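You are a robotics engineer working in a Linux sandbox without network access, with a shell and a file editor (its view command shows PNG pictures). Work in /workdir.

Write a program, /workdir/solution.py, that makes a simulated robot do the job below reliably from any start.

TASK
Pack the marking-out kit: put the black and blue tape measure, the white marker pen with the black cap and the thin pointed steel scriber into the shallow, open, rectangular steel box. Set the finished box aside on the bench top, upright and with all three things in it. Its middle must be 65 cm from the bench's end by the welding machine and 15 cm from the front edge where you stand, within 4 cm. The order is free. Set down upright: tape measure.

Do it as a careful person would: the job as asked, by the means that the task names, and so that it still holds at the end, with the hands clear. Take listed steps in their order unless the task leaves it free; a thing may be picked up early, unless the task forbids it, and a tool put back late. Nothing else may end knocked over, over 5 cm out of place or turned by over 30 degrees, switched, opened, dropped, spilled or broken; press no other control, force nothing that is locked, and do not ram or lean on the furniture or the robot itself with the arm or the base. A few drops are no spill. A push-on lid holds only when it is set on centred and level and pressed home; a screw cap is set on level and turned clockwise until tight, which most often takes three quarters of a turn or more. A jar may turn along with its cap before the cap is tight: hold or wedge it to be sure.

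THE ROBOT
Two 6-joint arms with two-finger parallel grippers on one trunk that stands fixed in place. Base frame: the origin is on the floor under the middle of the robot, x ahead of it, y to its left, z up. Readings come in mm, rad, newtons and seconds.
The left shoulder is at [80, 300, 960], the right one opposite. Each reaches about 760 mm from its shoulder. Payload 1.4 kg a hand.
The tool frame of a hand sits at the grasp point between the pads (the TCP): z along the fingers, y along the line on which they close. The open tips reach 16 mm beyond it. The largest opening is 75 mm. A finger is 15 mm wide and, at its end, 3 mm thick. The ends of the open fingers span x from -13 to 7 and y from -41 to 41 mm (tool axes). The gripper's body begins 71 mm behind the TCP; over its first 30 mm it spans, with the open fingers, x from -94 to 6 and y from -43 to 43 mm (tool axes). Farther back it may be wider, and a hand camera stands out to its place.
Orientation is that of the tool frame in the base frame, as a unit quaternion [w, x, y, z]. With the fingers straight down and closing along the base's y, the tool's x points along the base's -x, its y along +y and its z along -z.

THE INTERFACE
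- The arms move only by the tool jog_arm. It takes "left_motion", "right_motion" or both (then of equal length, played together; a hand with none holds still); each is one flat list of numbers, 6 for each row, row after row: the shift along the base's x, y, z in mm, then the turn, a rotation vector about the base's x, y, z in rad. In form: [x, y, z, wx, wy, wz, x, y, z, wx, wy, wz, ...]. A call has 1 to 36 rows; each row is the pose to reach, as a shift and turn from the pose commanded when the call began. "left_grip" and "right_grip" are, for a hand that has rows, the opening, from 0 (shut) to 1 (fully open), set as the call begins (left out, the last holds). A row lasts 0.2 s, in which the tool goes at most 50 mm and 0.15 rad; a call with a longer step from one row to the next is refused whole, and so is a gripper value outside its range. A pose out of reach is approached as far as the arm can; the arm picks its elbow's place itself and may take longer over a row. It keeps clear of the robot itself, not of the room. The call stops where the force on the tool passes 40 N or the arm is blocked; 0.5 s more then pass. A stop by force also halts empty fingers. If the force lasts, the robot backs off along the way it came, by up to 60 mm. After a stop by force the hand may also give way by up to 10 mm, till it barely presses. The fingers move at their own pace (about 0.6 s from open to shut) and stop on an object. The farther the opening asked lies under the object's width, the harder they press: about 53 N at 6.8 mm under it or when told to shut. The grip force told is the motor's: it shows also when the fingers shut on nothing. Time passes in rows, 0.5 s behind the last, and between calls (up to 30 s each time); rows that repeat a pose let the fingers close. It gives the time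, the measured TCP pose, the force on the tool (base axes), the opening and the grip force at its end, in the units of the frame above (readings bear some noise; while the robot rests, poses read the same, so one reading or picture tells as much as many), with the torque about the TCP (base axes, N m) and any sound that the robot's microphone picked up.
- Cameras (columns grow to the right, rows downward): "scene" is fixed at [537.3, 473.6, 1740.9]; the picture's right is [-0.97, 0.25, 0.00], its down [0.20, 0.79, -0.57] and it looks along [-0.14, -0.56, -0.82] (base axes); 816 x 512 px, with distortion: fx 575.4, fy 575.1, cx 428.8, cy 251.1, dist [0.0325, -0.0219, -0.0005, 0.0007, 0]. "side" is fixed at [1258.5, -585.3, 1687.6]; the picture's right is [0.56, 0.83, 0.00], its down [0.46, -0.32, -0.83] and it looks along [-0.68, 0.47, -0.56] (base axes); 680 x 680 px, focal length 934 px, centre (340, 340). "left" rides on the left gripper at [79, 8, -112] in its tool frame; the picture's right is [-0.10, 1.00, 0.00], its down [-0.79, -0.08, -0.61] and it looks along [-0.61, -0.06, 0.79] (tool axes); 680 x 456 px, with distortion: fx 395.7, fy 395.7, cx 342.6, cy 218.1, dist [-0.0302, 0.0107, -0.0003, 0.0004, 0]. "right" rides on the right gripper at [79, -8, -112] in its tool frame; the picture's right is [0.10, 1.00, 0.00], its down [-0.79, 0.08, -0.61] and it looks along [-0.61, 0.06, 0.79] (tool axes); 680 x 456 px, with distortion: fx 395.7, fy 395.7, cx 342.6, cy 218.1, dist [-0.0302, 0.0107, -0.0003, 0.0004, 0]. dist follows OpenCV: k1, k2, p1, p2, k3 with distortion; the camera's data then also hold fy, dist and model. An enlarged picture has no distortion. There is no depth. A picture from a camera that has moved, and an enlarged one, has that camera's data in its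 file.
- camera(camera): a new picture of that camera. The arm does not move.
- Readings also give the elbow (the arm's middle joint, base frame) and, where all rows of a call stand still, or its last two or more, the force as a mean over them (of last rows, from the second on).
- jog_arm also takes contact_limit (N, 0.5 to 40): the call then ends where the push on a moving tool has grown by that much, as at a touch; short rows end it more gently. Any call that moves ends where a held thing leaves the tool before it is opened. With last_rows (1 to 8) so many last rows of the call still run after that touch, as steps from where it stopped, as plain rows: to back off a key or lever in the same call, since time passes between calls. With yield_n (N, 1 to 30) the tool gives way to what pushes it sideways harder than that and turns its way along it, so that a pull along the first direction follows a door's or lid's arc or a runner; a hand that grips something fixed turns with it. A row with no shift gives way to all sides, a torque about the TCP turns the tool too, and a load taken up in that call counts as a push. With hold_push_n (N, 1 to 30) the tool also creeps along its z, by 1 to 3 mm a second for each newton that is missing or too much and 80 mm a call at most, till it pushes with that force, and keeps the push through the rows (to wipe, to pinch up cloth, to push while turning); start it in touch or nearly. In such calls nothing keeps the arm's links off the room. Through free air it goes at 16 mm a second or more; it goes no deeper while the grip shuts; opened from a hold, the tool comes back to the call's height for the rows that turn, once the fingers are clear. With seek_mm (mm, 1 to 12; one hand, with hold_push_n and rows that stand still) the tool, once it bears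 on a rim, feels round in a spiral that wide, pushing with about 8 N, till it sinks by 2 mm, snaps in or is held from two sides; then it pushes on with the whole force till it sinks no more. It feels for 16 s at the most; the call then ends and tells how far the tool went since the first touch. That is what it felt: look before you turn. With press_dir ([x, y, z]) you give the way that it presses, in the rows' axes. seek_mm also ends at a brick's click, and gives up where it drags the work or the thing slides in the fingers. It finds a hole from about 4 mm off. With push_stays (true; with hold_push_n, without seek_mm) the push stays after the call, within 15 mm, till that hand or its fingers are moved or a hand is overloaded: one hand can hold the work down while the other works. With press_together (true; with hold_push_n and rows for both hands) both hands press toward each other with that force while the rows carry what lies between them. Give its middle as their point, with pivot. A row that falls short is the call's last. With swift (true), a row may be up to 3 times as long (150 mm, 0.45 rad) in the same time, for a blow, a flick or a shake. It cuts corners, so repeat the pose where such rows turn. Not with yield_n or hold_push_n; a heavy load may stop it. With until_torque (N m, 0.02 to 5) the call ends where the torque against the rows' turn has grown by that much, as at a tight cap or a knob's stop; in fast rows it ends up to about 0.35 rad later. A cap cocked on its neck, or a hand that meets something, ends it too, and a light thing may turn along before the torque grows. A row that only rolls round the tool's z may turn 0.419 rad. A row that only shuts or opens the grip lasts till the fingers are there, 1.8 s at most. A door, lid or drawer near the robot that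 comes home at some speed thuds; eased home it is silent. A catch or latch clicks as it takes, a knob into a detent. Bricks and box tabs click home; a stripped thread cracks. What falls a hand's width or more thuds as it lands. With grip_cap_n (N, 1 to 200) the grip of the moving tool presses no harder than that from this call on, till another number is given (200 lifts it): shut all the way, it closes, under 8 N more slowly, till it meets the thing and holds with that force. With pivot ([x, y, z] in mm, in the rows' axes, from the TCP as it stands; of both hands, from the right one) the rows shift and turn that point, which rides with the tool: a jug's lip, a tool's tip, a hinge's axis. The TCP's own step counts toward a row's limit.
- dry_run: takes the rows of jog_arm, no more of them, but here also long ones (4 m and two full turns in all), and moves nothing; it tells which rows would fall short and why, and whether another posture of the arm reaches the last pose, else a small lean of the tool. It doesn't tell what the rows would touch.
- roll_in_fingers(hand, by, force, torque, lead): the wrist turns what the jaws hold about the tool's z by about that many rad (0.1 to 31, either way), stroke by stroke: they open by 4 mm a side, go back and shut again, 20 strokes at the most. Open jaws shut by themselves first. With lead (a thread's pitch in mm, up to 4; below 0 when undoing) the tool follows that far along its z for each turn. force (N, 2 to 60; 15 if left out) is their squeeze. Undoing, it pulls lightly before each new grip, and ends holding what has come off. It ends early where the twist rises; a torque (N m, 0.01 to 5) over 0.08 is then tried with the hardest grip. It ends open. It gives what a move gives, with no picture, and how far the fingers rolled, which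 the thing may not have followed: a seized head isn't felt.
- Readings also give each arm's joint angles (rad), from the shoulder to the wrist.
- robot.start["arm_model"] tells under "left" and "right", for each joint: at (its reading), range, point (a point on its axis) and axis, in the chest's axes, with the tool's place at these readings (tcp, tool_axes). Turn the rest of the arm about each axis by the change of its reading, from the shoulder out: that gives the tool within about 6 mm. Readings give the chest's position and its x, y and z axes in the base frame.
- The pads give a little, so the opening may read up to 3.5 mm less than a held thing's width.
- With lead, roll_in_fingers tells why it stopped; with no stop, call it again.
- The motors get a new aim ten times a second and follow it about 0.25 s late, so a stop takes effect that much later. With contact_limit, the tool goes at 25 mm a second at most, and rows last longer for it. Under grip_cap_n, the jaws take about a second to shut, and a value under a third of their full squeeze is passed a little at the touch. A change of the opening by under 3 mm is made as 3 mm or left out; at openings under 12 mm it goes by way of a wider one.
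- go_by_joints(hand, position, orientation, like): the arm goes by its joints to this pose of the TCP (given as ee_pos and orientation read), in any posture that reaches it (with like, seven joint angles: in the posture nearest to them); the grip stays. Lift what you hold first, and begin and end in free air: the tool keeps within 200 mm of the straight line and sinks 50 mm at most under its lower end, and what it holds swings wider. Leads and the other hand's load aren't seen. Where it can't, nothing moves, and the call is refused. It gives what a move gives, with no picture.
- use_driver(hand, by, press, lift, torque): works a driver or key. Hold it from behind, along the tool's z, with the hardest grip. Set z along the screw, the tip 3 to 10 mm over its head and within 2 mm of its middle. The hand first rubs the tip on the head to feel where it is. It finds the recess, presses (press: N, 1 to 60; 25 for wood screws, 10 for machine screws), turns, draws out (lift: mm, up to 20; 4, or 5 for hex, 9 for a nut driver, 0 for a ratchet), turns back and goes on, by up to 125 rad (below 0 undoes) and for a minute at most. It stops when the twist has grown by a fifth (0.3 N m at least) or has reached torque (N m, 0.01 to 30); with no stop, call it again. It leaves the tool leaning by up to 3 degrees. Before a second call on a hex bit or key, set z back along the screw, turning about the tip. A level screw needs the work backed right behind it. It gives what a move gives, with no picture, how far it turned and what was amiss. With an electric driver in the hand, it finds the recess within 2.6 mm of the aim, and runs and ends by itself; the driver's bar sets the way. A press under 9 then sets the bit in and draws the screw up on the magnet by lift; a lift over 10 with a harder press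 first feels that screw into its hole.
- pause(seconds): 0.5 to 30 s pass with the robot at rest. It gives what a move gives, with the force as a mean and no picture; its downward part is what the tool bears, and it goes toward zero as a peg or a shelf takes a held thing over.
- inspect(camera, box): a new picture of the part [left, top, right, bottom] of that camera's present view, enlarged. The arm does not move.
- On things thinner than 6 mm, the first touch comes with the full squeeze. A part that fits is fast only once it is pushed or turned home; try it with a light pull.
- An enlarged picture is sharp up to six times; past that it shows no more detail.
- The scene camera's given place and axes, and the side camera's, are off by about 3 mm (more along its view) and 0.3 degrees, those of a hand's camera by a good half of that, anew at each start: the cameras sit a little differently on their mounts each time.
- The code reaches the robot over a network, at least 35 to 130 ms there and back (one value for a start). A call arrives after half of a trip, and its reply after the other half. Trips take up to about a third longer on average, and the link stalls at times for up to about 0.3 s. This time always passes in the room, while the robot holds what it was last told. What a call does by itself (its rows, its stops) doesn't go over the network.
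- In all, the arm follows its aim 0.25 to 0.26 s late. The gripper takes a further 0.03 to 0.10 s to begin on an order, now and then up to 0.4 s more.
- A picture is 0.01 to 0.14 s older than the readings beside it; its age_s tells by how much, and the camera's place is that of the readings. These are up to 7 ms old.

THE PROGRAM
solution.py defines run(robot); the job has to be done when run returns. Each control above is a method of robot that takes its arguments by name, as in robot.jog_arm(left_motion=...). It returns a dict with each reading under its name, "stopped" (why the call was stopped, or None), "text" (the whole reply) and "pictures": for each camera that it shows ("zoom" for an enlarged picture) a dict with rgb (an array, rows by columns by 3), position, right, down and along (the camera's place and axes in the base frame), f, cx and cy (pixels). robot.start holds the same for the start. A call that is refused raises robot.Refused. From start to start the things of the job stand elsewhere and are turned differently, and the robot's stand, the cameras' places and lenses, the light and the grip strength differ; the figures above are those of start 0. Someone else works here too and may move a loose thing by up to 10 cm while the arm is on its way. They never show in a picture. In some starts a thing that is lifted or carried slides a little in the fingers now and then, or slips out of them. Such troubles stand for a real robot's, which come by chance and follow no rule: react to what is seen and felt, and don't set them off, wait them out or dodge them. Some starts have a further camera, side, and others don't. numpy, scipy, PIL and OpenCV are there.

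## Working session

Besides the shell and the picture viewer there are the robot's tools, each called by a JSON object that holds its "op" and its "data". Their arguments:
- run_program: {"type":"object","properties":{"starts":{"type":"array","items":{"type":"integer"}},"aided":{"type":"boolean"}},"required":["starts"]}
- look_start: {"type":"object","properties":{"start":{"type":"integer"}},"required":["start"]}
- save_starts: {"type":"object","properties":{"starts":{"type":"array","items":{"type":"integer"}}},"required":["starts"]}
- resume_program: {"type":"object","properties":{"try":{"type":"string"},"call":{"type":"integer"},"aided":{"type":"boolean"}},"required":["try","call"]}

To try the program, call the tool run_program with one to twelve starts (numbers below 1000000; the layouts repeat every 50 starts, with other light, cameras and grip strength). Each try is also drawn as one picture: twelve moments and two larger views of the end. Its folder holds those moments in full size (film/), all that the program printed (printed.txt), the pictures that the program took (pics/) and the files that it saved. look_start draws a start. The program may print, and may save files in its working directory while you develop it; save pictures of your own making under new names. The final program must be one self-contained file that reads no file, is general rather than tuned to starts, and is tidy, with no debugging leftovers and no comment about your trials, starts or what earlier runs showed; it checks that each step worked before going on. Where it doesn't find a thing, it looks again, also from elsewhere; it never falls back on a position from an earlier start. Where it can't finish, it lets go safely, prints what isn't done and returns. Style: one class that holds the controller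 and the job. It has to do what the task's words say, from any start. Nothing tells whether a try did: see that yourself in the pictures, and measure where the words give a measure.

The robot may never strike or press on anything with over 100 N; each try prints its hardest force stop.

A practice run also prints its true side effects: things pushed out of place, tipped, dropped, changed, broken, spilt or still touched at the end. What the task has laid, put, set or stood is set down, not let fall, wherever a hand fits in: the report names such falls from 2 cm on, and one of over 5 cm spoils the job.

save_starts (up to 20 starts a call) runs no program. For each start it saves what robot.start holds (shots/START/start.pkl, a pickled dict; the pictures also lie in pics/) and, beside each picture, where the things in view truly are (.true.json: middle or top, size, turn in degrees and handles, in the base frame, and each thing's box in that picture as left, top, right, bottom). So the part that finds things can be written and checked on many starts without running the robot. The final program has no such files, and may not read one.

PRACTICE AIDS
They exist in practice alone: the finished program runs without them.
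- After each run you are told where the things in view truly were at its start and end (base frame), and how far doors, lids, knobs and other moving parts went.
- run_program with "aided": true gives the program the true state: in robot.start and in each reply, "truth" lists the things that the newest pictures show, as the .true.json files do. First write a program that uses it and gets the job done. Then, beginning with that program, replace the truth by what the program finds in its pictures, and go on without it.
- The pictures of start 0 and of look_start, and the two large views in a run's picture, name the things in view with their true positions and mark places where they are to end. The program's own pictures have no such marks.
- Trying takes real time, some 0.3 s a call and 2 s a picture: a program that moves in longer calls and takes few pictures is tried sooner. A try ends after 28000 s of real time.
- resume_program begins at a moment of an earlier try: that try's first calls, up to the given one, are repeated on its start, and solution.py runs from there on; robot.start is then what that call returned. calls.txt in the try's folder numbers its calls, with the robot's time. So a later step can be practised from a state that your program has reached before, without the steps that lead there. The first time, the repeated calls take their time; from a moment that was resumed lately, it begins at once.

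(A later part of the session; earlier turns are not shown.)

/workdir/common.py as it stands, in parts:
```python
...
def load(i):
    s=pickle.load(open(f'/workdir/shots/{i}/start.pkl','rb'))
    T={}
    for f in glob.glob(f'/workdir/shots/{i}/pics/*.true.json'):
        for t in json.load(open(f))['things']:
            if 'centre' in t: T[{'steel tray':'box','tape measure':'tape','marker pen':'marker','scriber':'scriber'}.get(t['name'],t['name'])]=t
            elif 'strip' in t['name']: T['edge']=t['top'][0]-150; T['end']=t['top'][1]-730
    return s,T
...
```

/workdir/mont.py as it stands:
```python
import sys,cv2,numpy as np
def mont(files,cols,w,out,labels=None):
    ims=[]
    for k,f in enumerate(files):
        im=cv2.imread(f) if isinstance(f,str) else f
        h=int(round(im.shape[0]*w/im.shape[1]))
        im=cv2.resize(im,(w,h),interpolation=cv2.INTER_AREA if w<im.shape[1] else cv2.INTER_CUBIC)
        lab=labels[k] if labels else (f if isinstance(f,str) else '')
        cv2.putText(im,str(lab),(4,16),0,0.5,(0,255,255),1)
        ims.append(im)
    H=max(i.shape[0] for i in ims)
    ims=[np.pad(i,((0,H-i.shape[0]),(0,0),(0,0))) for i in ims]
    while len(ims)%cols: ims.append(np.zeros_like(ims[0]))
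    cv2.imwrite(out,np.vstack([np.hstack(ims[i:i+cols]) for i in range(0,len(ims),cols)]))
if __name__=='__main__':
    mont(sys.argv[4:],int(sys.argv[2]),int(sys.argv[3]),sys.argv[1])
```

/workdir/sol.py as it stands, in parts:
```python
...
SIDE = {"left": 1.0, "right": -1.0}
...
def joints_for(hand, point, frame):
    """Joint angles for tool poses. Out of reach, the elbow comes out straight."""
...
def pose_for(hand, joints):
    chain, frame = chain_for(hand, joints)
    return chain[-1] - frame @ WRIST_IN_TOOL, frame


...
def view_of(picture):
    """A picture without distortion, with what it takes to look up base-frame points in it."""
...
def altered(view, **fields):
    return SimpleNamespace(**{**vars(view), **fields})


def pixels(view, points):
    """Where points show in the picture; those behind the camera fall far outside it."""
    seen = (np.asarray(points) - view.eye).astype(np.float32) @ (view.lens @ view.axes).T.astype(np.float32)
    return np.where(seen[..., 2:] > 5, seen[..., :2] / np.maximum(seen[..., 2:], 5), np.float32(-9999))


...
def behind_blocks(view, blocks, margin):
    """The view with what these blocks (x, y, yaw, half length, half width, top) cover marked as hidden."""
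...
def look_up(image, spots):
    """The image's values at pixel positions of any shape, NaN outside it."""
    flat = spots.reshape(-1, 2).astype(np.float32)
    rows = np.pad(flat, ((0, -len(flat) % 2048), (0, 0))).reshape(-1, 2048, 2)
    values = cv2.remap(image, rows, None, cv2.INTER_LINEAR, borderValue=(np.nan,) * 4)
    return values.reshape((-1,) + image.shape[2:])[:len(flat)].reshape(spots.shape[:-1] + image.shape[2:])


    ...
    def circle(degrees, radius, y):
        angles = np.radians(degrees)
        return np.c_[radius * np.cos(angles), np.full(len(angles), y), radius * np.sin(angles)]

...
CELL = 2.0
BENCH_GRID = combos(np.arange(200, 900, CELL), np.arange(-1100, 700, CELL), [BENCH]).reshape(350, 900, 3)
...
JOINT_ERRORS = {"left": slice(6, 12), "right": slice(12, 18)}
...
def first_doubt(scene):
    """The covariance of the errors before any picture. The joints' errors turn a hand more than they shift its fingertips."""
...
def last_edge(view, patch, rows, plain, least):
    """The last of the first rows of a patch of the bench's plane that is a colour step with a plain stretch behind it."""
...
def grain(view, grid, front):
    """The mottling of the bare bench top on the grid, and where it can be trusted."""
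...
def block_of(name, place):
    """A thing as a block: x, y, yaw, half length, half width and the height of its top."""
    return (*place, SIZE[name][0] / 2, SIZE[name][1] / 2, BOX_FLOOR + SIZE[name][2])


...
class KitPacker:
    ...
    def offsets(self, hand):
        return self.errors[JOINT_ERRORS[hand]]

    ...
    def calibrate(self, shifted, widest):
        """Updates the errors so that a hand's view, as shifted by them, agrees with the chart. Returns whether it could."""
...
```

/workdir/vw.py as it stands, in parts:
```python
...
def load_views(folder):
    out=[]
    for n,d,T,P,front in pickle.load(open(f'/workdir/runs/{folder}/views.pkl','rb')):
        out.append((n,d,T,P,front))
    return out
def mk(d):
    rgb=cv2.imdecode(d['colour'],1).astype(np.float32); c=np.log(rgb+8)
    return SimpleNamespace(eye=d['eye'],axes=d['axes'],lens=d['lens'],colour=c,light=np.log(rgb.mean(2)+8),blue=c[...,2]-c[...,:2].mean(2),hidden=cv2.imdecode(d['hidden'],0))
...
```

View /workdir/v/b.png

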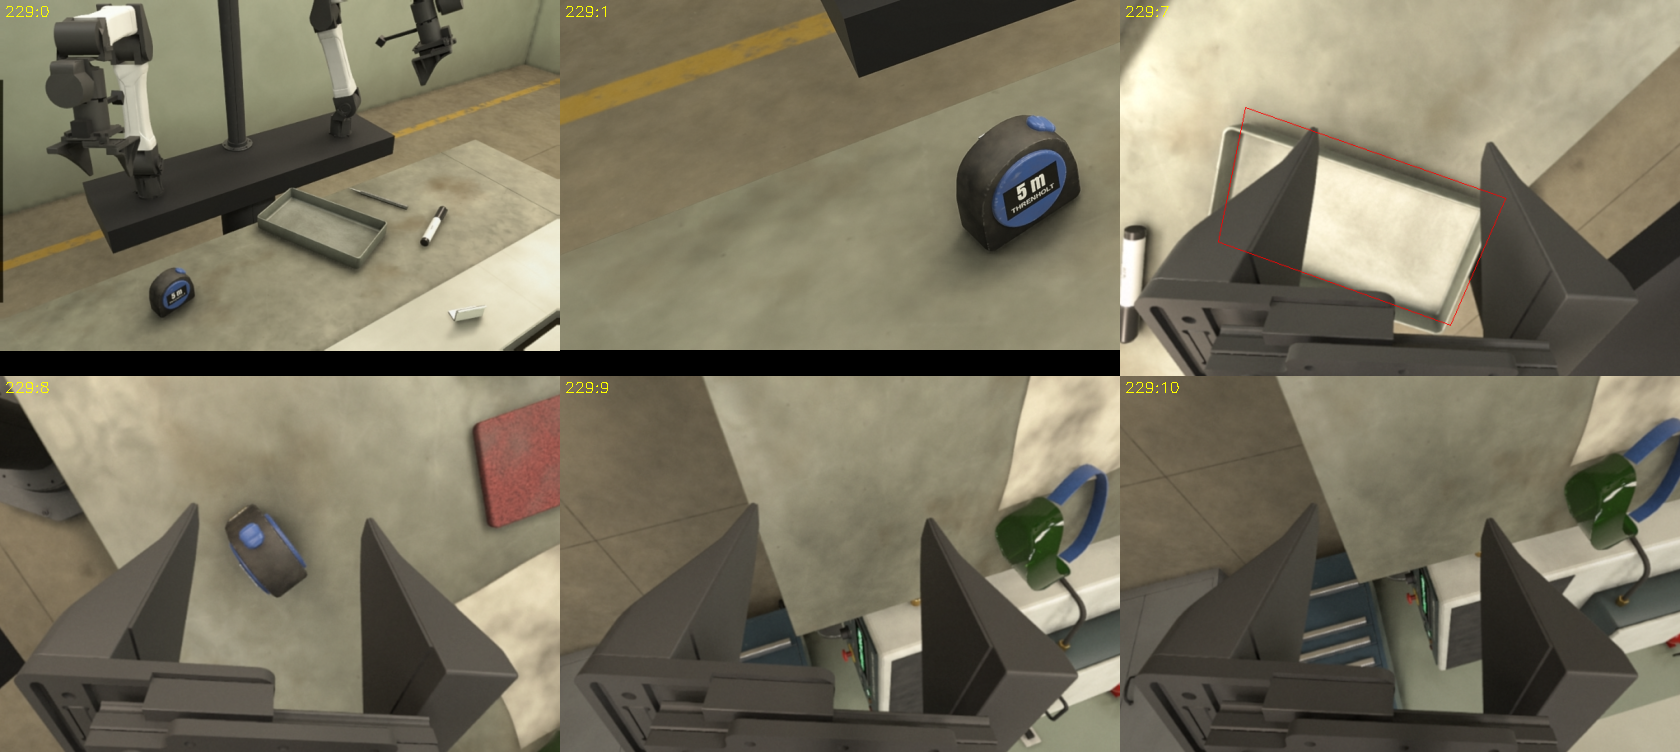

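View /workdir/v/a.png

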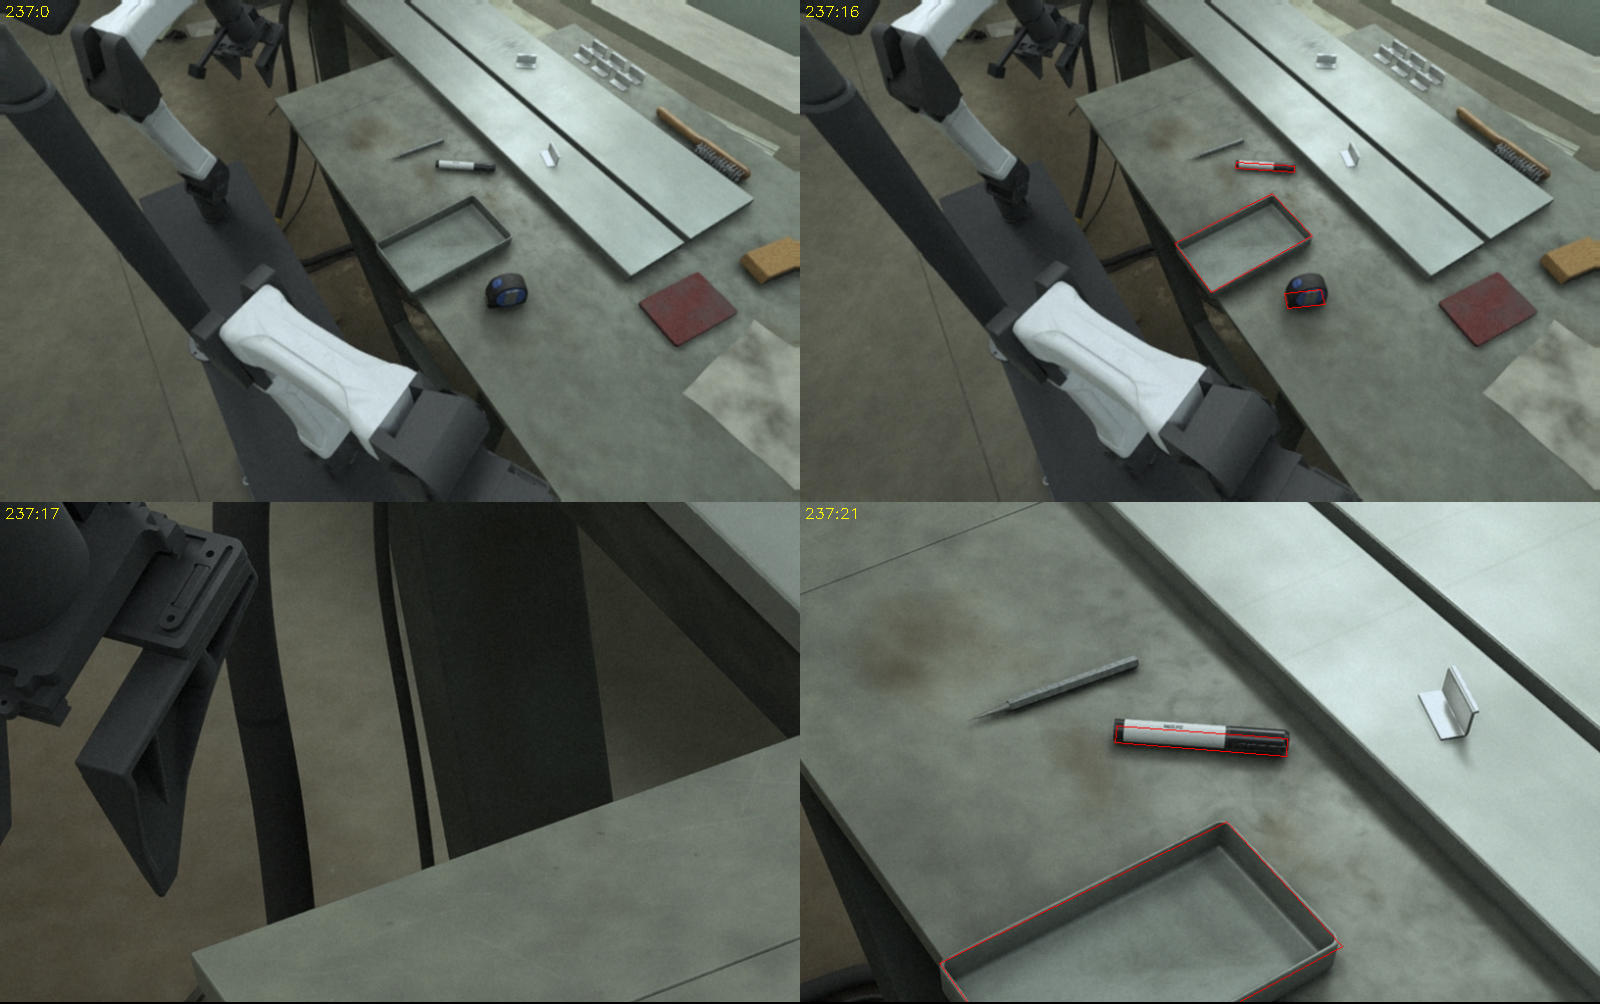

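```bash
cd /workdir; grep -n "calibrate right" runs/021_start229/log.txt | cut -c1-150; cat g5.py | head -70; grep -c "" runs/021_start229/log.txt
```

```text
11:   calibrate right -> True [-0.7, 1.1, -1.4, 3.5, -0.5, 2.1] scene [-1.4, 4.9, -1.7, 0.2, -0.0, -0.3]
13:   calibrate right -> False [-0.7, 1.1, -1.4, 3.5, -0.5, 2.1] scene [-1.4, 4.9, -1.7, 0.2, -0.0, -0.3]
15:   calibrate right -> False [-0.7, 1.1, -1.4, 3.5, -0.5, 2.1] scene [-1.4, 4.9, -1.7, 0.2, -0.0, -0.3]
17:   calibrate right -> False [-0.7, 1.1, -1.4, 3.5, -0.5, 2.1] scene [-1.4, 4.9, -1.7, 0.2, -0.0, -0.3]
62:       calibrate right -> True [-1.7, 3.0, -3.8, 6.1, 0.9, 2.1] scene [-0.5, 1.8, 1.6, 0.2, 0.2, -0.2]
65:         calibrate right -> True [-1.1, 3.7, -3.5, 6.3, -0.4, 2.1] scene [-1.0, 1.3, 1.4, 0.2, 0.1, -0.1]
92:       calibrate right -> True [-0.9, 3.7, -3.6, 6.6, -0.5, 2.3] scene [-0.7, 0.9, 1.7, 0.2, 0.2, -0.1]
95:         calibrate right -> True [-1.2, 3.8, -3.9, 7.0, 0.1, 2.3] scene [-2.0, 1.5, 1.6, 0.1, 0.2, -0.1]
107:       calibrate right -> True [-1.0, 3.1, -2.5, 6.5, 0.4, 2.4] scene [-1.4, 0.4, 2.0, 0.1, 0.2, -0.1]
123:     calibrate right -> True [-1.0, 3.1, -2.5, 6.4, 0.5, 2.3] scene [-1.8, 0.5, 2.0, 0.1, 0.2, -0.1]
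179:     calibrate right -> True [-1.3, 3.0, -2.6, 6.2, 0.2, 2.3] scene [-0.3, -0.6, 2.2, 0.0, 0.3, -0.1]
196:       calibrate right -> False [-1.3, 3.0, -2.6, 6.2, 0.2, 2.3] scene [-0.3, -0.6, 2.2, 0.0, 0.3, -0.1]
199:         calibrate right -> True [-0.9, 2.9, -1.8, 5.9, 0.6, 2.6] scene [-1.2, -2.0, 5.1, -0.1, 0.4, -0.2]
211:       calibrate right -> True [-1.0, 2.9, -1.7, 6.0, 0.4, 2.6] scene [-1.2, -2.3, 5.8, -0.1, 0.4, -0.2]
227:     calibrate right -> True [-1.1, 2.9, -1.8, 6.0, 0.6, 2.5] scene [-1.7, -2.1, 5.5, -0.1, 0.3, -0.2]
239:       calibrate right -> True [-1.0, 2.8, -1.8, 6.0, 0.6, 2.5] scene [-1.9, -2.2, 5.3, -0.1, 0.3, -0.1]
242:         calibrate right -> True [-1.1, 2.7, -1.9, 6.1, 0.5, 2.5] scene [-1.8, -2.3, 5.7, -0.1, 0.3, -0.2]
267:     calibrate right -> True [-1.0, 2.7, -2.0, 6.1, 0.5, 2.5] scene [-1.9, -2.5, 5.9, -0.1, 0.3, -0.1]
272:     calibrate right -> True [-0.8, 2.5, -1.6, 6.4, 0.7, 2.7] scene [-2.0, -3.1, 7.2, -0.2, 0.4, -0.1]
275:     calibrate right -> True [-0.8, 2.4, -1.6, 6.3, 0.6, 2.8] scene [-2.3, -3.1, 7.2, -0.2, 0.4, -0.1]
286:     calibrate right -> True [-0.6, 2.4, -1.3, 6.3, 0.7, 2.8] scene [-2.3, -3.3, 7.9, -0.2, 0.4, -0.2]
297:     calibrate right -> True [-0.7, 2.2, -1.2, 6.2, 0.5, 3.0] scene [-2.8, -3.3, 8.1, -0.2, 0.4, -0.2]
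from sol import *
import pickle,sys
from multiprocessing import Pool
D={**pickle.load(open('g17.pkl','rb')),**pickle.load(open('g18.pkl','rb'))}
NOM=np.array([(-.4,.7,1.1,1.0,0,0),(.4,.7,1.1,1.0,0,0)])
def replay(a):
    f,(tip,sd,noise,walk,freeze,tn)=a; d=D[f]; X=np.zeros(18); out=dict(t=[],t2=[],v=[],ref=[],ref0=[],end=[]); along=6
    def fix(X,k): return on_bench(d['eye']+X[:3],(k-d['eye'])@turn(X[3:6]).T)
    def miss(X,v):
        i=v['hand']=='right'; p,fr=pose_for(v['hand'],v['read']+X[6+6*i:12+6*i])
        return (on_bench(p+fr@v['mount'],v['rays']@v['A']@fr.T)-fix(X,v['known']))[:,:2]
    def prior(X):
        R=[((pose_for(h,NOM+X[6+6*i:12+6*i])[0]-pose_for(h,NOM)[0])/tip).ravel() for i,h in enumerate(SIDE)]
        return np.r_[np.concatenate(R),d['axes']@X[:3]/[3,3,along],X[3:6]/.005,X[6:18]/sd]
    J=least_squares(prior,X).jac; C=np.linalg.inv(J.T@J); xs=np.r_[[3]*3,[.01]*15]; touched=set()
    def update(fun):
        nonlocal X,C
        F=np.linalg.cholesky(np.linalg.inv(C+np.diag(np.r_[np.zeros(6),np.full(12,walk**2)]))).T; X0=X
        r=least_squares(lambda X:np.r_[fun(X),F@(X-X0)],X,x_scale=xs); X=r.x; C=np.linalg.inv(r.jac.T@r.jac)
    for n,v in enumerate(d['views'][:34]):
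        if f=='017_start175' and v['k']>=32: break
        if n==freeze:
            I=np.linalg.inv(C); I[:6,:6]+=np.diag([1e4]*3+[1e10]*3); C=np.linalg.inv(I)
        if len(v['rays'])>=12:
            if n>=6: out['v'].append(np.sqrt((miss(X,v)**2).mean()))
            update(lambda X:miss(X,v).ravel()/np.sqrt(max(1.5,len(v['rays'])/12))/noise)
        for h,q,z,m in d['touches']:
            if m==n+1 and not(f=='018_start183' and 9<m<14):
                i=h=='right'; g=lambda X:pose_for(h,q+X[6+6*i:12+6*i])[0][2:]-z
                out['t2' if h in touched else 't'].append(g(X)[0]); touched.add(h)
                if tn: update(lambda X:g(X)/tn)
        if n==5:
            for nm,s,t in d['ref']:
                if length(s-t)<14: out['ref'].append(length(fix(X,np.r_[s,900.])[:2]-t)); out['ref0'].append(length(s-t))
    for nm,s,t in d['ref']:
        if length(s-t)<14: out['end'].append(length(fix(X,np.r_[s,900.])[:2]-t))
    return out
if __name__=='__main__':
    for cfg in eval(sys.argv[1]):
        with Pool(2) as p: R=p.map(replay,[(f,cfg) for f in D])
        g=lambda k:np.concatenate([r[k] for r in R]); rms=lambda k:np.sqrt((g(k)**2).mean())
        print(cfg,*['%s %.1f±%.1f max %.0f'%(k,g(k).mean(),g(k).std(),abs(g(k)).max()) for k in('t','t2')],'next',np.percentile(g('v'),[50,90,99]).round(1),'things %.1f end %.1f (raw %.1f)'%(rms('ref'),rms('end'),rms('ref0')),flush=True)
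310
```

```bash
cd /workdir; grep -n "pack marker" runs/021_start240/log.txt | head -2; awk '/> pack marker/{c++} c==1' runs/021_start240/log.txt | grep -v "scene_view\|hand_view\|> find\|find .* True\|calibrate" | cut -c1-170 | head -90
```

```text
143: > pack marker call 75
275: pack marker -> True 
 > pack marker call 75
     candidates box [454.8, -13.5, 1.6] 130 -> . 0.82 0.81 0.69 [454.2, -13.5, 1.6] err [4.0, 6.0, 1.0] z915
     candidates marker [594.0, 82.4, 4.2] 130 -> . 0.92 0.65 0.40 [592.3, 86.7, 4.2] err [4.0, 7.0, -0.0] z909
     candidates tape [492.0, -212.6, 1.1] 130 -> . 0.97 0.97 0.58 rival 0.54 [490.4, -211.4, 1.1] err [6.0, 4.0, -2.0] z933
   plan marker 903.00 [592.3, 86.7, 4.2] -> . cost 2.1 left pick 2.1 tilt 35 ahead 10 open 64 put [476.4, 16.7, 7.7]
   > carry marker . call 78
     > reach_for left marker [-0.45, 0.98, 0.66, 1.1, 0.51, -1.21] 64.00 call 78
       > still_there left marker call 81
         refined marker 0.84 [-5.59, -2.59, 0.0]
       still_there left marker -> [-5.59, -2.59, 0.0] 
       grip left 64.00 -> True F [-4.5, 3.5, -2.2] open 63.7 call 83
       settle left -> True miss [0.15, -0.18, -1.24]
       settle left -> True miss [0.5, 0.17, 1.0]
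     reach_for left marker 64.00 -> [-0.45, 0.96, 0.69, 1.08, 0.51, -1.21] 
     touch [1.5, -0.16, -2.26] F [5.6, -3.6, 6.6]
     grip left 0.00 -> True F [3.2, -2.4, 2.8] open 15.4 call 89
     settle left -> True miss [0.32, -1.04, -0.64]
     > still_there left box call 92
       refined box 0.62 [0.5, 9.0, 0.0]
       refined box 0.35 [-2.37, -1.13, -0.4]
     still_there left box -> None 
     set_down -> False 
     candidates box [454.2, -13.5, 1.6] 130 -> . 0.77 0.76 0.69 [477.1, -66.0, 0.0] err [27.0, -46.0, -89.0] z915
     plan marker 903.00 [592.3, 86.7, 4.2] 5.00 -> . cost 3.7 left pick 2.1 tilt 35 ahead 10 open 64 put [507.3, -80.6, 2.9]
     > still_there left box call 97
       refined box 0.32 [11.4, 3.8, -4.4]
       refined box 0.20 [-1.6, -7.2, 3.6]
     still_there left box -> None 
     set_down -> False 
     candidates box [454.2, -13.5, 1.6] 130 -> . 0.76 0.76 0.70 [506.4, -65.7, 0.0] err [56.0, -46.0, -89.0] z915
     plan marker 903.00 [592.3, 86.7, 4.2] 10.00 -> . cost 7.3 left pick 2.1 tilt 35 ahead 10 open 64 put [526.7, -80.4, 2.9]
     > still_there left box call 102
       refined box 0.34 [-0.3, -7.0, 10.4]
       refined box 0.18 [-7.0, -6.1, -7.2]
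     still_there left box -> None 
     set_down -> False 
     candidates box [454.2, -13.5, 1.6] 130 -> . 0.77 0.76 0.74 [477.3, -65.9, 0.0] err [27.0, -46.0, -89.0] z915
     plan marker 900.00 [592.3, 86.7, 4.2] -> . cost 6.8 left pick 2.1 tilt 35 ahead 10 open 64 put [393.0, 120.0, 1.0]
     settle left -> True miss [1.9, 1.38, -1.0]
     settle left -> False miss [3.5, -2.7, 11.7]
     touch [-2.2, -2.2, 30.3] F [-1.7, 3.1, 7.9]
     settle left -> True miss [-3.05, 2.29, -3.94]
     set_down -> False 
     candidates box [454.2, -13.5, 1.6] 130 -> . 0.76 0.76 0.76 [506.4, -65.7, 0.0] err [56.0, -46.0, -89.0] z915
     plan marker 900.00 [592.3, 86.7, 4.2] -> . cost 6.8 left pick 2.1 tilt 35 ahead 10 open 64 put [393.0, 120.0, 1.0]
     > let_go left call 117
       touch [200.5, -25.6, 2.3] F [9.9, -4.7, 4.5]
       touch [203.2, -26.6, -0.6] F [3.8, -1.6, 4.9]
       grip left 26.40 -> True F [3.9, -3.0, 5.1] open 26.5 call 120
       settle left -> True miss [-1.53, 1.34, -2.57]
     let_go left -> None 
   carry marker -> None 
     candidates box [506.4, -65.7, 0.0] 130 -> . 0.84 0.69 0.62 [451.5, -13.3, 1.6] err [2.0, 7.0, 1.0] z915
     candidates marker [590.8, 93.1, 4.2] 130 -> . 0.91 0.64 0.41 [595.2, 84.8, 3.9] err [0.0, 6.0, 0.0] z909
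     candidates tape [490.4, -211.4, 1.1] 130 -> . 0.97 0.97 0.59 rival 0.55 [488.7, -209.8, 1.1] err [5.0, 5.0, -3.0] z933
   plan marker 903.00 [595.2, 84.8, 3.9] -> . cost 1.3 left pick 1.3 tilt 46 ahead -10 open 64 put [466.0, 17.0, 7.6]
   > carry marker . call 126
     > reach_for left marker [-0.55, 0.94, 0.82, 0.92, 0.68, -0.89] 64.00 call 126
       > still_there left marker call 129
         refined marker 0.58 [-4.0, -3.08, -1.38]
         refined marker 0.84 [3.27, 3.93, -1.38]
       still_there left marker -> [3.27, 3.93, -0.02] 
       grip left 64.00 -> True F [-2.5, 3.3, -1.1] open 63.9 call 132
       settle left -> True miss [0.43, -0.29, 0.54]
       settle left -> True miss [0.8, -0.58, -2.56]
     reach_for left marker 64.00 -> [-0.54, 0.92, 0.84, 0.9, 0.68, -0.88] 
     touch [2.02, -0.67, -1.97] F [5.1, -5.4, 5.7]
     grip left 0.00 -> True F [2.8, -3.4, 5.0] open 16.6 call 144
     settle left -> True miss [-0.28, -0.85, -3.73]
     > still_there left box call 147
       refined box 0.32 [3.5, 7.9, 0.4]
       refined box 0.76 [-4.73, -1.18, 2.01]
     still_there left box -> [-4.73, -1.18, 0.03] 
     settle left -> True miss [0.26, 0.97, 0.01]
     settle left -> True miss [0.74, 0.55, -1.36]
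     touch [-5.26, -2.57, -1.32] F [7.5, -1.4, 6.4]
     set_down -> True 
     grip left 30.00 -> True F [0.7, 0.4, 0.2] open 29.7 call 158
     settle left -> True miss [-0.57, 2.35, -5.49]
   carry marker -> None 
     candidates box [451.5, -13.3, 1.6] 130 -> . 0.83 0.66 0.56 [451.5, -13.3, 1.6] err [2.0, 7.0, 1.0] z915
     candidates marker [466.0, 17.0, 7.6] 70 -> . 0.98 0.79 0.29 [461.1, 12.0, 1.3] err [1.0, 4.0, 0.0] z913
 pack marker -> True 
 > pack tape call 164
     candidates box [451.5, -13.3, 1.6] 130 -> . 0.84 0.67 0.56 [451.5, -13.3, 1.6] err [2.0, 7.0, 1.0] z915
     candidates tape [488.7, -209.8, 1.1] 130 -> . 0.97 0.97 0.60 rival 0.56 [488.8, -210.0, 1.1] err [5.0, 5.0, -2.0] z933
   plan tape 903.00 [488.8, -210.0, 1.1] -> . cost 0.1 right pick 0.1 tilt 10 ahead 0 open 75 put [444.9, -93.4, 6.3]
   > carry tape . call 167
     > reach_for right tape [0.23, 0.68, 1.03, 1.32, 0.14, -0.89] 75.00 call 167
       > still_there right tape call 170
```

```bash
cd /workdir; cat replay.py; ls runs/021_start229 runs/021_start229/pics | head -40; sed -n 1,22p runs/021_start229/calls.txt | cut -c1-200; cat runs/021_start229/pics/$(ls runs/021_start229/pics | grep right.json | sed -n 2p) | head -c 900; cat g4.py | head -40
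```

```text
import pickle,numpy as np,cv2
from sol import *
NAMES={'steel tray':'box','tape measure':'tape','marker pen':'marker','scriber':'scriber'}
def tp(t): return np.array([t['centre'][0],t['centre'][1],np.radians(t['yaw'])])
class Fake:
    def __init__(s,start): s.start=start
    def camera(s,camera): return {'pictures':{camera:s.pic}}
def views(folder):
    T,strip,keep,log=pickle.load(open(f'{folder}/log.pkl','rb'))
    f=Fake({**keep[0][3],'pictures':{'scene':keep[0][2]}}); j=KitPacker(f); j.front=strip[0]-140
    out=[]
    for call,a,pic,rd in keep:
        j.readings.update(rd); f.pic=pic
        if a['camera']=='scene':
            v=j.without_arms(view_of(pic))
            if j.chart is None: j.chart=grain(v,BENCH_GRID,j.front)
        else: v=j.hand_view(a['camera'])
        out.append((a['camera'] if call=='camera' else 'zoom',v))
    return {NAMES[k]:tp(t) for k,t in T.items() if k in NAMES},(strip[0]-140,strip[1]-730),out
def rgb(v): return np.clip(np.exp(v.colour)-8,0,255).astype(np.uint8)[:,:,::-1].copy()
def ortho(v,place,L,W,z,step=0.5):
    g=combos(np.arange(-W,W,step),np.arange(-L,L,step),[z])[:,[1,0,2]]
    c=look_up(v.colour,pixels(v,placed(place[None],g)[0])).reshape(int(2*W/step),int(2*L/step),3)
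    return np.clip(np.nan_to_num(np.exp(c)-8),0,255).astype(np.uint8)[:,:,::-1].copy()
runs/021_start229:
calls.txt
film
film.png
log.txt
pics
printed.txt
solution.py
views.pkl

runs/021_start229/pics:
000_left.json
000_left.png
000_right.json
000_right.png
000_scene.json
000_scene.png
000_side.json
000_side.png
004_scene.json
004_scene.png
005_zoom.json
005_zoom.png
007_zoom.json
007_zoom.png
008_zoom.json
008_zoom.png
009_zoom.json
009_zoom.png
012_left.json
012_left.png
015_left.json
015_left.png
019_right.json
019_right.png
023_right.json
023_right.png
025_right.json
025_right.png
028_right.json
1 3.7 s jog_arm
2 7.3 s jog_arm
3 7.4 s camera
4 13.8 s inspect
5 14.0 s inspect
6 14.2 s inspect
7 14.4 s inspect
8 19.7 s jog_arm
9 19.8 s camera
10 27.1 s jog_arm
11 27.2 s camera
12 31.0 s jog_arm
13 36.6 s jog_arm
14 36.8 s camera
15 45.2 s jog_arm
16 46.4 s jog_arm
17 46.5 s camera
18 49.1 s jog_arm
19 49.2 s camera
20 51.0 s jog_arm
21 51.1 s camera
22 54.4 s jog_arm
{"position": [480.0, -187.2, 1208.9], "right": [-0.7017, -0.698, -0.143], "down": [-0.7101, 0.6685, 0.2212], "along": [-0.0588, 0.2568, -0.9647], "f": 395.7, "cx": 342.6, "cy": 218.1, "fy": 395.7, "dist": [-0.0302, 0.0107, -0.0003, 0.0004, 0], "model": "radial", "age_s": 0.029}from sol import *
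import pickle,sys
from multiprocessing import Pool
D=pickle.load(open('g.pkl','rb'))
def on_bench(e,w): return e+w*(BENCH-e[...,2:])/w[...,2:]
NOM=np.array([(-.4,.7,1.1,1.0,0,0),(.4,.7,1.1,1.0,0,0)])
def replay(a):
    f,(tip,sd,mnt,noise,along)=a; d=D[f]; V=[]; X=np.zeros(30); out=dict(t=[],old=[],v=[],ref=[],ref0=[],shift=[])
    def fix(X,k): return on_bench(d['eye']+X[:3],(k-d['eye'])@turn(X[3:6]).T)
    def miss(X,v):
        i=v['hand']=='right'; p,fr=pose_for(v['hand'],v['read']+X[6+6*i:12+6*i]); m=X[18+6*i:24+6*i]
        return (on_bench(p+fr@(v['mount']+m[:3]),v['rays']@v['A']@(fr@turn(m[3:])).T)-fix(X,v['known']))[:,:2]
    def res(X):
        R=[miss(X,v).ravel()/np.sqrt(max(1.5,len(v['rays'])/12))/noise for v in V]
        for i,h in enumerate(SIDE): R.append(((pose_for(h,NOM+X[6+6*i:12+6*i])[0]-pose_for(h,NOM)[0])/tip).ravel())
        return np.r_[np.concatenate(R),d['axes']@X[:3]/[3,3,along],X[3:6]/.005,X[6:18]/sd,X[18:]/np.tile([1.8]*3+[.003]*3,2)/mnt]
    for n,v in enumerate(d['views'][:22]):
        if f=='017_start175' and v['k']>=32: break
        if len(v['rays'])>=12:
            if n>=4: out['v'].append(np.sqrt((miss(X,v)**2).mean()))
            V.append(v); X=least_squares(res,X,x_scale=np.tile([3]*3+[.01]*3,5)*np.r_[np.ones(6),np.tile([.003]*3+[1]*3,2),np.ones(12)],max_nfev=4).x
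        for h,q,z,m in d['touches']:
            if m==n+1: i=h=='right'; out['t'].append(pose_for(h,q+X[6+6*i:12+6*i])[0][2]-z); out['old'].append(pose_for(h,q+v['off'])[0][2]-z)
        if n==5:
            for nm,s,t in d['ref']:
                if length(s-t)<14: out['ref'].append(length(fix(X,np.r_[s,900.])[:2]-t)); out['ref0'].append(length(s-t))
    for i,h in enumerate(SIDE): out['shift']+=list((pose_for(h,NOM+X[6+6*i:12+6*i])[0]-pose_for(h,NOM)[0]).ravel())
    return out
if __name__=='__main__':
    for cfg in eval(sys.argv[1]):
        with Pool(2) as p: R=p.map(replay,[(f,cfg) for f in D])
        g=lambda k:np.concatenate([r[k] for r in R]); rms=lambda k:np.sqrt((g(k)**2).mean())
        print(cfg,'touch %.1f±%.1f max %.0f (old %.1f±%.1f)'%(g('t').mean(),g('t').std(),abs(g('t')).max(),g('old').mean(),g('old').std()),'next view %.1f'%rms('v'),'things %.1f (raw %.1f)'%(rms('ref'),rms('ref0')),'shift sd %.1f'%rms('shift'))
```

```bash
cd /workdir; cat > cr.py <<'E'
"""replay of the calibration on saved runs"""
import glob,json,re,pickle,sys,sol
from vw import *
MOUNT={}
def mounts():
    for i in (0,):
        s=pickle.load(open(f'shots/{i}/start.pkl','rb'))
        for h in SIDE:
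            w,x,y,z=s[h+'_orientation']; R=Rotation.from_quat([x,y,z,w]).as_matrix(); p=s['pictures'][h]
            MOUNT[h]=((np.array(p['position'])-s[h+'_ee_pos'])@R, np.array([p[k] for k in('right','down','along')])@R)
mounts()
def data(f):
    V=load_views(f); L=open(f'runs/{f}/log.txt').read()
    J=[p for p in sorted(glob.glob(f'runs/{f}/pics/*.json'),key=lambda p:int(p.split('/')[-1].split('_')[0])) if not p.split('/')[-1].startswith('000')]
    assert len(J)==len(V),(len(J),len(V))
    k0=next(k for k,v in enumerate(V) if v[0]=='hand_view'); front=V[k0][4]
    s=json.load(open(f'runs/{f}/pics/000_scene.json')); scene=mk(V[0][1])
    v=scene
    if 'box' in V[k0][3]: v=behind_blocks(v,[block_of('box',V[k0][3]['box'])],10)
    marks,seen=grain(v,BENCH_GRID,front)
    for k in range(k0-4,k0):
        c,t=grain(mk(V[k][1]),BENCH_GRID,front); marks,seen=np.where(t>0,c,marks),np.maximum(seen,t)
    H=[]
    for k,(v,p) in enumerate(zip(V,J)):
        if v[0]=='hand_view':
            h='left' if 'left' in p else 'right'; j=json.load(open(p)); A=np.array([j[x] for x in('right','down','along')])
            R=Rotation.from_matrix(A.T@MOUNT[h][1]).as_matrix(); point=np.array(j['position'])-R@MOUNT[h][0]
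            H.append(SimpleNamespace(k=k,hand=h,read=joints_for(h,point,R),d=v[1],T=v[2],P=v[3],front=v[4]))
    return SimpleNamespace(scene=scene,chart=(marks,seen),H=H,front=front,V=V)
def packer(D,cls=KitPacker):
    j=cls.__new__(cls); j.scene=D.scene; j.errors=np.zeros(18); j.doubt=first_doubt(D.scene); j.calibrated=set(); j.chart=D.chart; j.front=D.front
    return j
def shifter(h):
    view=mk(h.d); mount,axes=MOUNT[h.hand]
    def shifted(errors):
        point,frame=pose_for(h.hand,h.read+errors[JOINT_ERRORS[h.hand]]); return altered(view,eye=point+frame@mount,axes=axes@frame.T)
    return shifted
if __name__=='__main__':
    D=data(sys.argv[1]); j=packer(D); gm=sol.grain_matches; ag=sol.agreeing
    def g2(*a):
        r=gm(*a); print('   reach',a[-1],'n',len(r[0]),end=' '); return r
    def a2(*a):
        r=ag(*a); print('agree',r.sum(),end=' '); return r
    sol.grain_matches=g2; sol.agreeing=a2
    for h in D.H[:int(sys.argv[2])]:
        j.places=h.P; j.front=h.front
        ok=j.calibrate(shifter(h),int(sys.argv[3]) if h.hand in j.calibrated else 56)
        if ok: j.calibrated.add(h.hand)
        print('\n',h.k,h.hand,ok,np.degrees(j.offsets(h.hand)).round(1))
E
python3 - <<'E'
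import pickle,numpy as np
from scipy.spatial.transform import Rotation
for i in (0,5,17,33):
    s=pickle.load(open(f'/workdir/shots/{i}/start.pkl','rb')); h='right'
    w,x,y,z=s[h+'_orientation']; R=Rotation.from_quat([x,y,z,w]).as_matrix(); p=s['pictures'][h]
    print(((np.array(p['position'])-s[h+'_ee_pos'])@R).round(1), (np.array(p['along'])@R).round(3),p['f'])
E
python3 cr.py 021_start229 8 24; python3 cr.py 021_start229 8 56
```

```text
[  79.7   -6.9 -112.6] [-0.609  0.06   0.791] 395.7
[  78.6   -7.  -112.7] [-0.609  0.058  0.791] 395.7
[  79.4   -7.1 -112.7] [-0.609  0.059  0.791] 395.7
[  78.5   -7.6 -112.4] [-0.611  0.059  0.79 ] 395.7
   reach 56 n 104 agree 90    reach 14 n 92 agree 91    reach 8 n 90 agree 90 
 5 left True [ 0.2 -0.2  0.2 -0.4 -0.8 -0.8]
   reach 24 n 70 agree 67    reach 14 n 69 agree 69    reach 8 n 74 agree 74 
 6 left True [ 0.7 -0.4  0.4 -0.8 -1.8 -0.2]
   reach 56 n 81 agree 53    reach 14 n 79 agree 71    reach 8 n 62 agree 62 
 7 right True [-1.2  1.8 -1.9  4.2  0.4  1.8]
   reach 24 n 12 agree 7 
 8 right False [-1.2  1.8 -1.9  4.2  0.4  1.8]
   reach 24 n 2 
 9 right False [-1.2  1.8 -1.9  4.2  0.4  1.8]
   reach 24 n 0 
 10 right False [-1.2  1.8 -1.9  4.2  0.4  1.8]
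   reach 24 n 45 agree 33    reach 14 n 80 agree 80    reach 8 n 87 agree 87 
 22 right True [-1.5  4.1 -4.7  6.9  0.2  1.6]
   reach 24 n 47 agree 40    reach 14 n 46 agree 44    reach 8 n 41 agree 40 
 23 right True [-1.2  4.2 -4.4  6.8 -0.1  2. ]
   reach 56 n 104 agree 90    reach 14 n 92 agree 91    reach 8 n 90 agree 90 
 5 left True [ 0.2 -0.2  0.2 -0.4 -0.8 -0.8]
   reach 56 n 105 agree 66    reach 14 n 71 agree 70    reach 8 n 73 agree 73 
 6 left True [ 0.7 -0.4  0.4 -0.8 -1.8 -0.2]
   reach 56 n 81 agree 53    reach 14 n 67 agree 56    reach 8 n 49 agree 48 
 7 right True [-0.7  1.1 -1.4  3.5 -0.5  2.1]
   reach 56 n 63 agree 51    reach 14 n 64 agree 63    reach 8 n 53 agree 52 
 8 right False [-0.7  1.1 -1.4  3.5 -0.5  2.1]
   reach 56 n 8 
 9 right False [-0.7  1.1 -1.4  3.5 -0.5  2.1]
   reach 56 n 2 
 10 right False [-0.7  1.1 -1.4  3.5 -0.5  2.1]
   reach 56 n 99 agree 68    reach 14 n 90 agree 90    reach 8 n 85 agree 85 
 22 right True [-1.4  4.2 -5.   7.1  0.1  1.8]
   reach 56 n 60 agree 32    reach 14 n 46 agree 44    reach 8 n 42 agree 40 
 23 right True [-1.1  4.3 -4.5  6.9 -0.2  2.1]
```

```bash
cd /workdir; cat > c9.py <<'E'
from cr import *
D=data('021_start229'); j=packer(D)
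first=int((D.front + 10 - BENCH_GRID[0, 0, 0]) / CELL)
ims=[]
for off in ([-0.7,1.1,-1.4,3.5,-.5,2.1],[-1.1,3.7,-3.5,6.3,-.4,2.1],[-1,2.7,-1.9,6.1,.5,2.5]):
    e=np.zeros(18); e[12:]=np.radians(off)
    for h in D.H[3:6]:
        v=shifter(h)(e); print(off,h.k,v.eye.round(),last_edge(v,BENCH_GRID[first:first + 100, :420].transpose(1, 0, 2), 280, 200, 50))
        c=look_up(v.colour,pixels(v,BENCH_GRID[:300,:450])); ims.append(np.clip(np.nan_to_num(np.exp(c)-8),0,255).astype(np.uint8)[:,:,::-1].copy())
mont(ims,3,450,'v/a.png',[str(i) for i in range(9)])
E
python3 c9.py
```

```text
[-0.7, 1.1, -1.4, 3.5, -0.5, 2.1] 8 [ 463. -344. 1198.] None
[-0.7, 1.1, -1.4, 3.5, -0.5, 2.1] 9 [ 363. -475. 1179.] [  471. -1009.   900.]
[-0.7, 1.1, -1.4, 3.5, -0.5, 2.1] 10 [ 381. -464. 1176.] [  471. -1009.   900.]
[-1.1, 3.7, -3.5, 6.3, -0.4, 2.1] 8 [ 470. -350. 1190.] None
[-1.1, 3.7, -3.5, 6.3, -0.4, 2.1] 9 [ 364. -480. 1173.] [ 471. -947.  900.]
[-1.1, 3.7, -3.5, 6.3, -0.4, 2.1] 10 [ 382. -468. 1169.] [ 471. -949.  900.]
[-1, 2.7, -1.9, 6.1, 0.5, 2.5] 8 [ 467. -348. 1192.] None
[-1, 2.7, -1.9, 6.1, 0.5, 2.5] 9 [ 363. -476. 1175.] [ 471. -931.  900.]
[-1, 2.7, -1.9, 6.1, 0.5, 2.5] 10 [ 381. -464. 1170.] [ 471. -929.  900.]
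```

View /workdir/v/a.png

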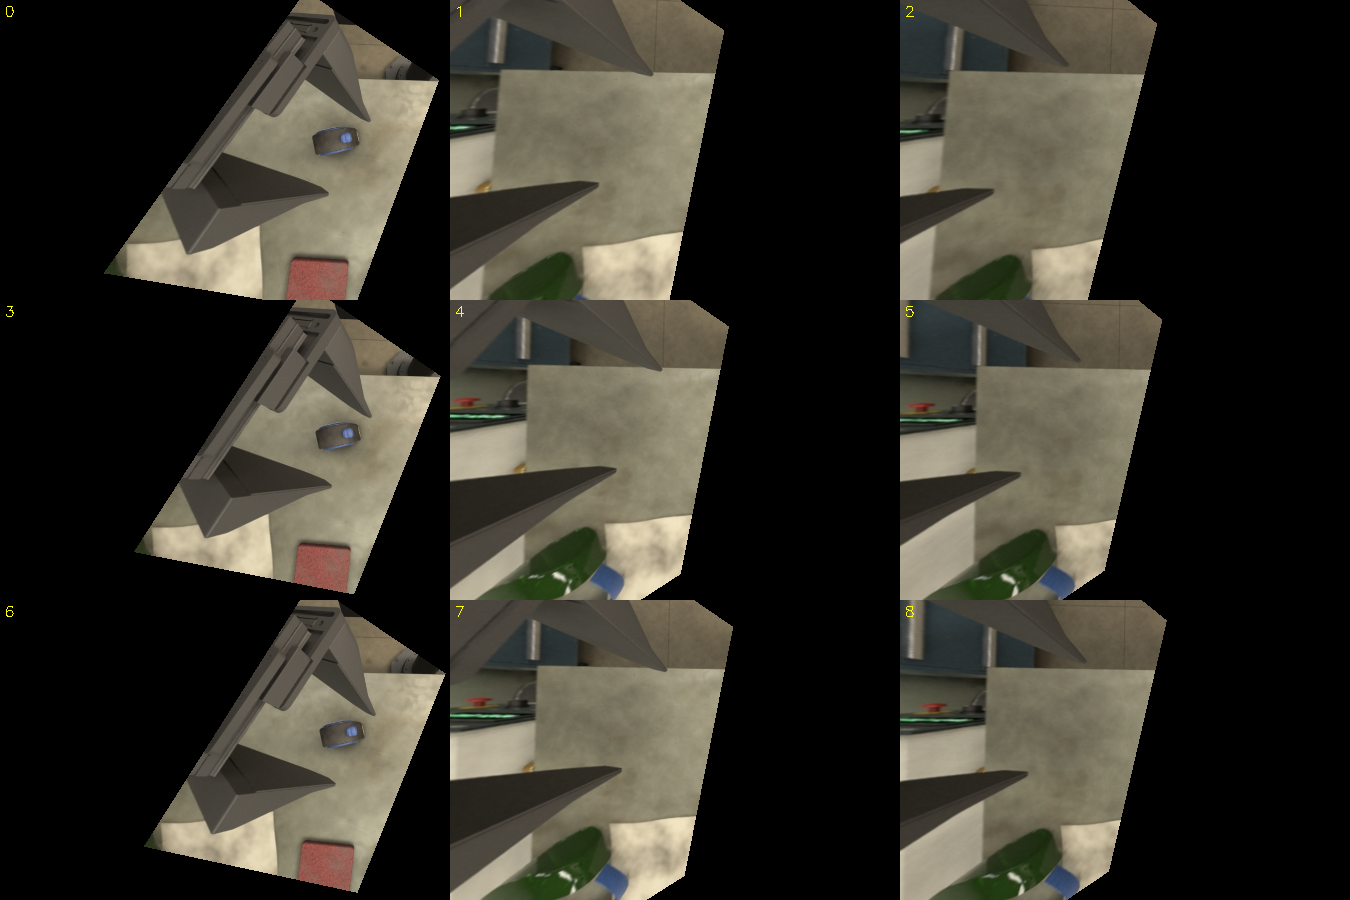

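```bash
cd /workdir; cat > c8.py <<'E'
from common import load
from sol import *
from mont import mont
ims=[];labs=[]
for i in range(60):
    s,T=load(i)
    for cam in ('scene','side'):
        if cam in s['pictures']:
            v=view_of(s['pictures'][cam]); u=pixels(v,np.array([[T['edge']+100,T['end']-250,1000.],[T['edge']+100,T['end']+100,1200.]]))
            h,w=v.light.shape
            if (u>20).all() and (u[:,0]<w-20).all() and (u[:,1]<h-20).all():
                im=s['pictures'][cam]['rgb'][:,:,::-1].copy()
                for z in (900,1015):
                    for y in (-580,-720):
                        q=pixels(v,np.array([T['edge']+160,y,z])).astype(int); cv2.circle(im,tuple(map(int,q)),4,(0,0,255) if z>900 else (0,255,0),-1)
                ims.append(im); labs.append(f"{i} {cam} end {T['end']:.0f} front {T['edge']:.0f}")
print(len(ims)); mont(ims[:6],3,560,'v/a.png',labs[:6])
E
python3 c8.py
```

```text
2
```

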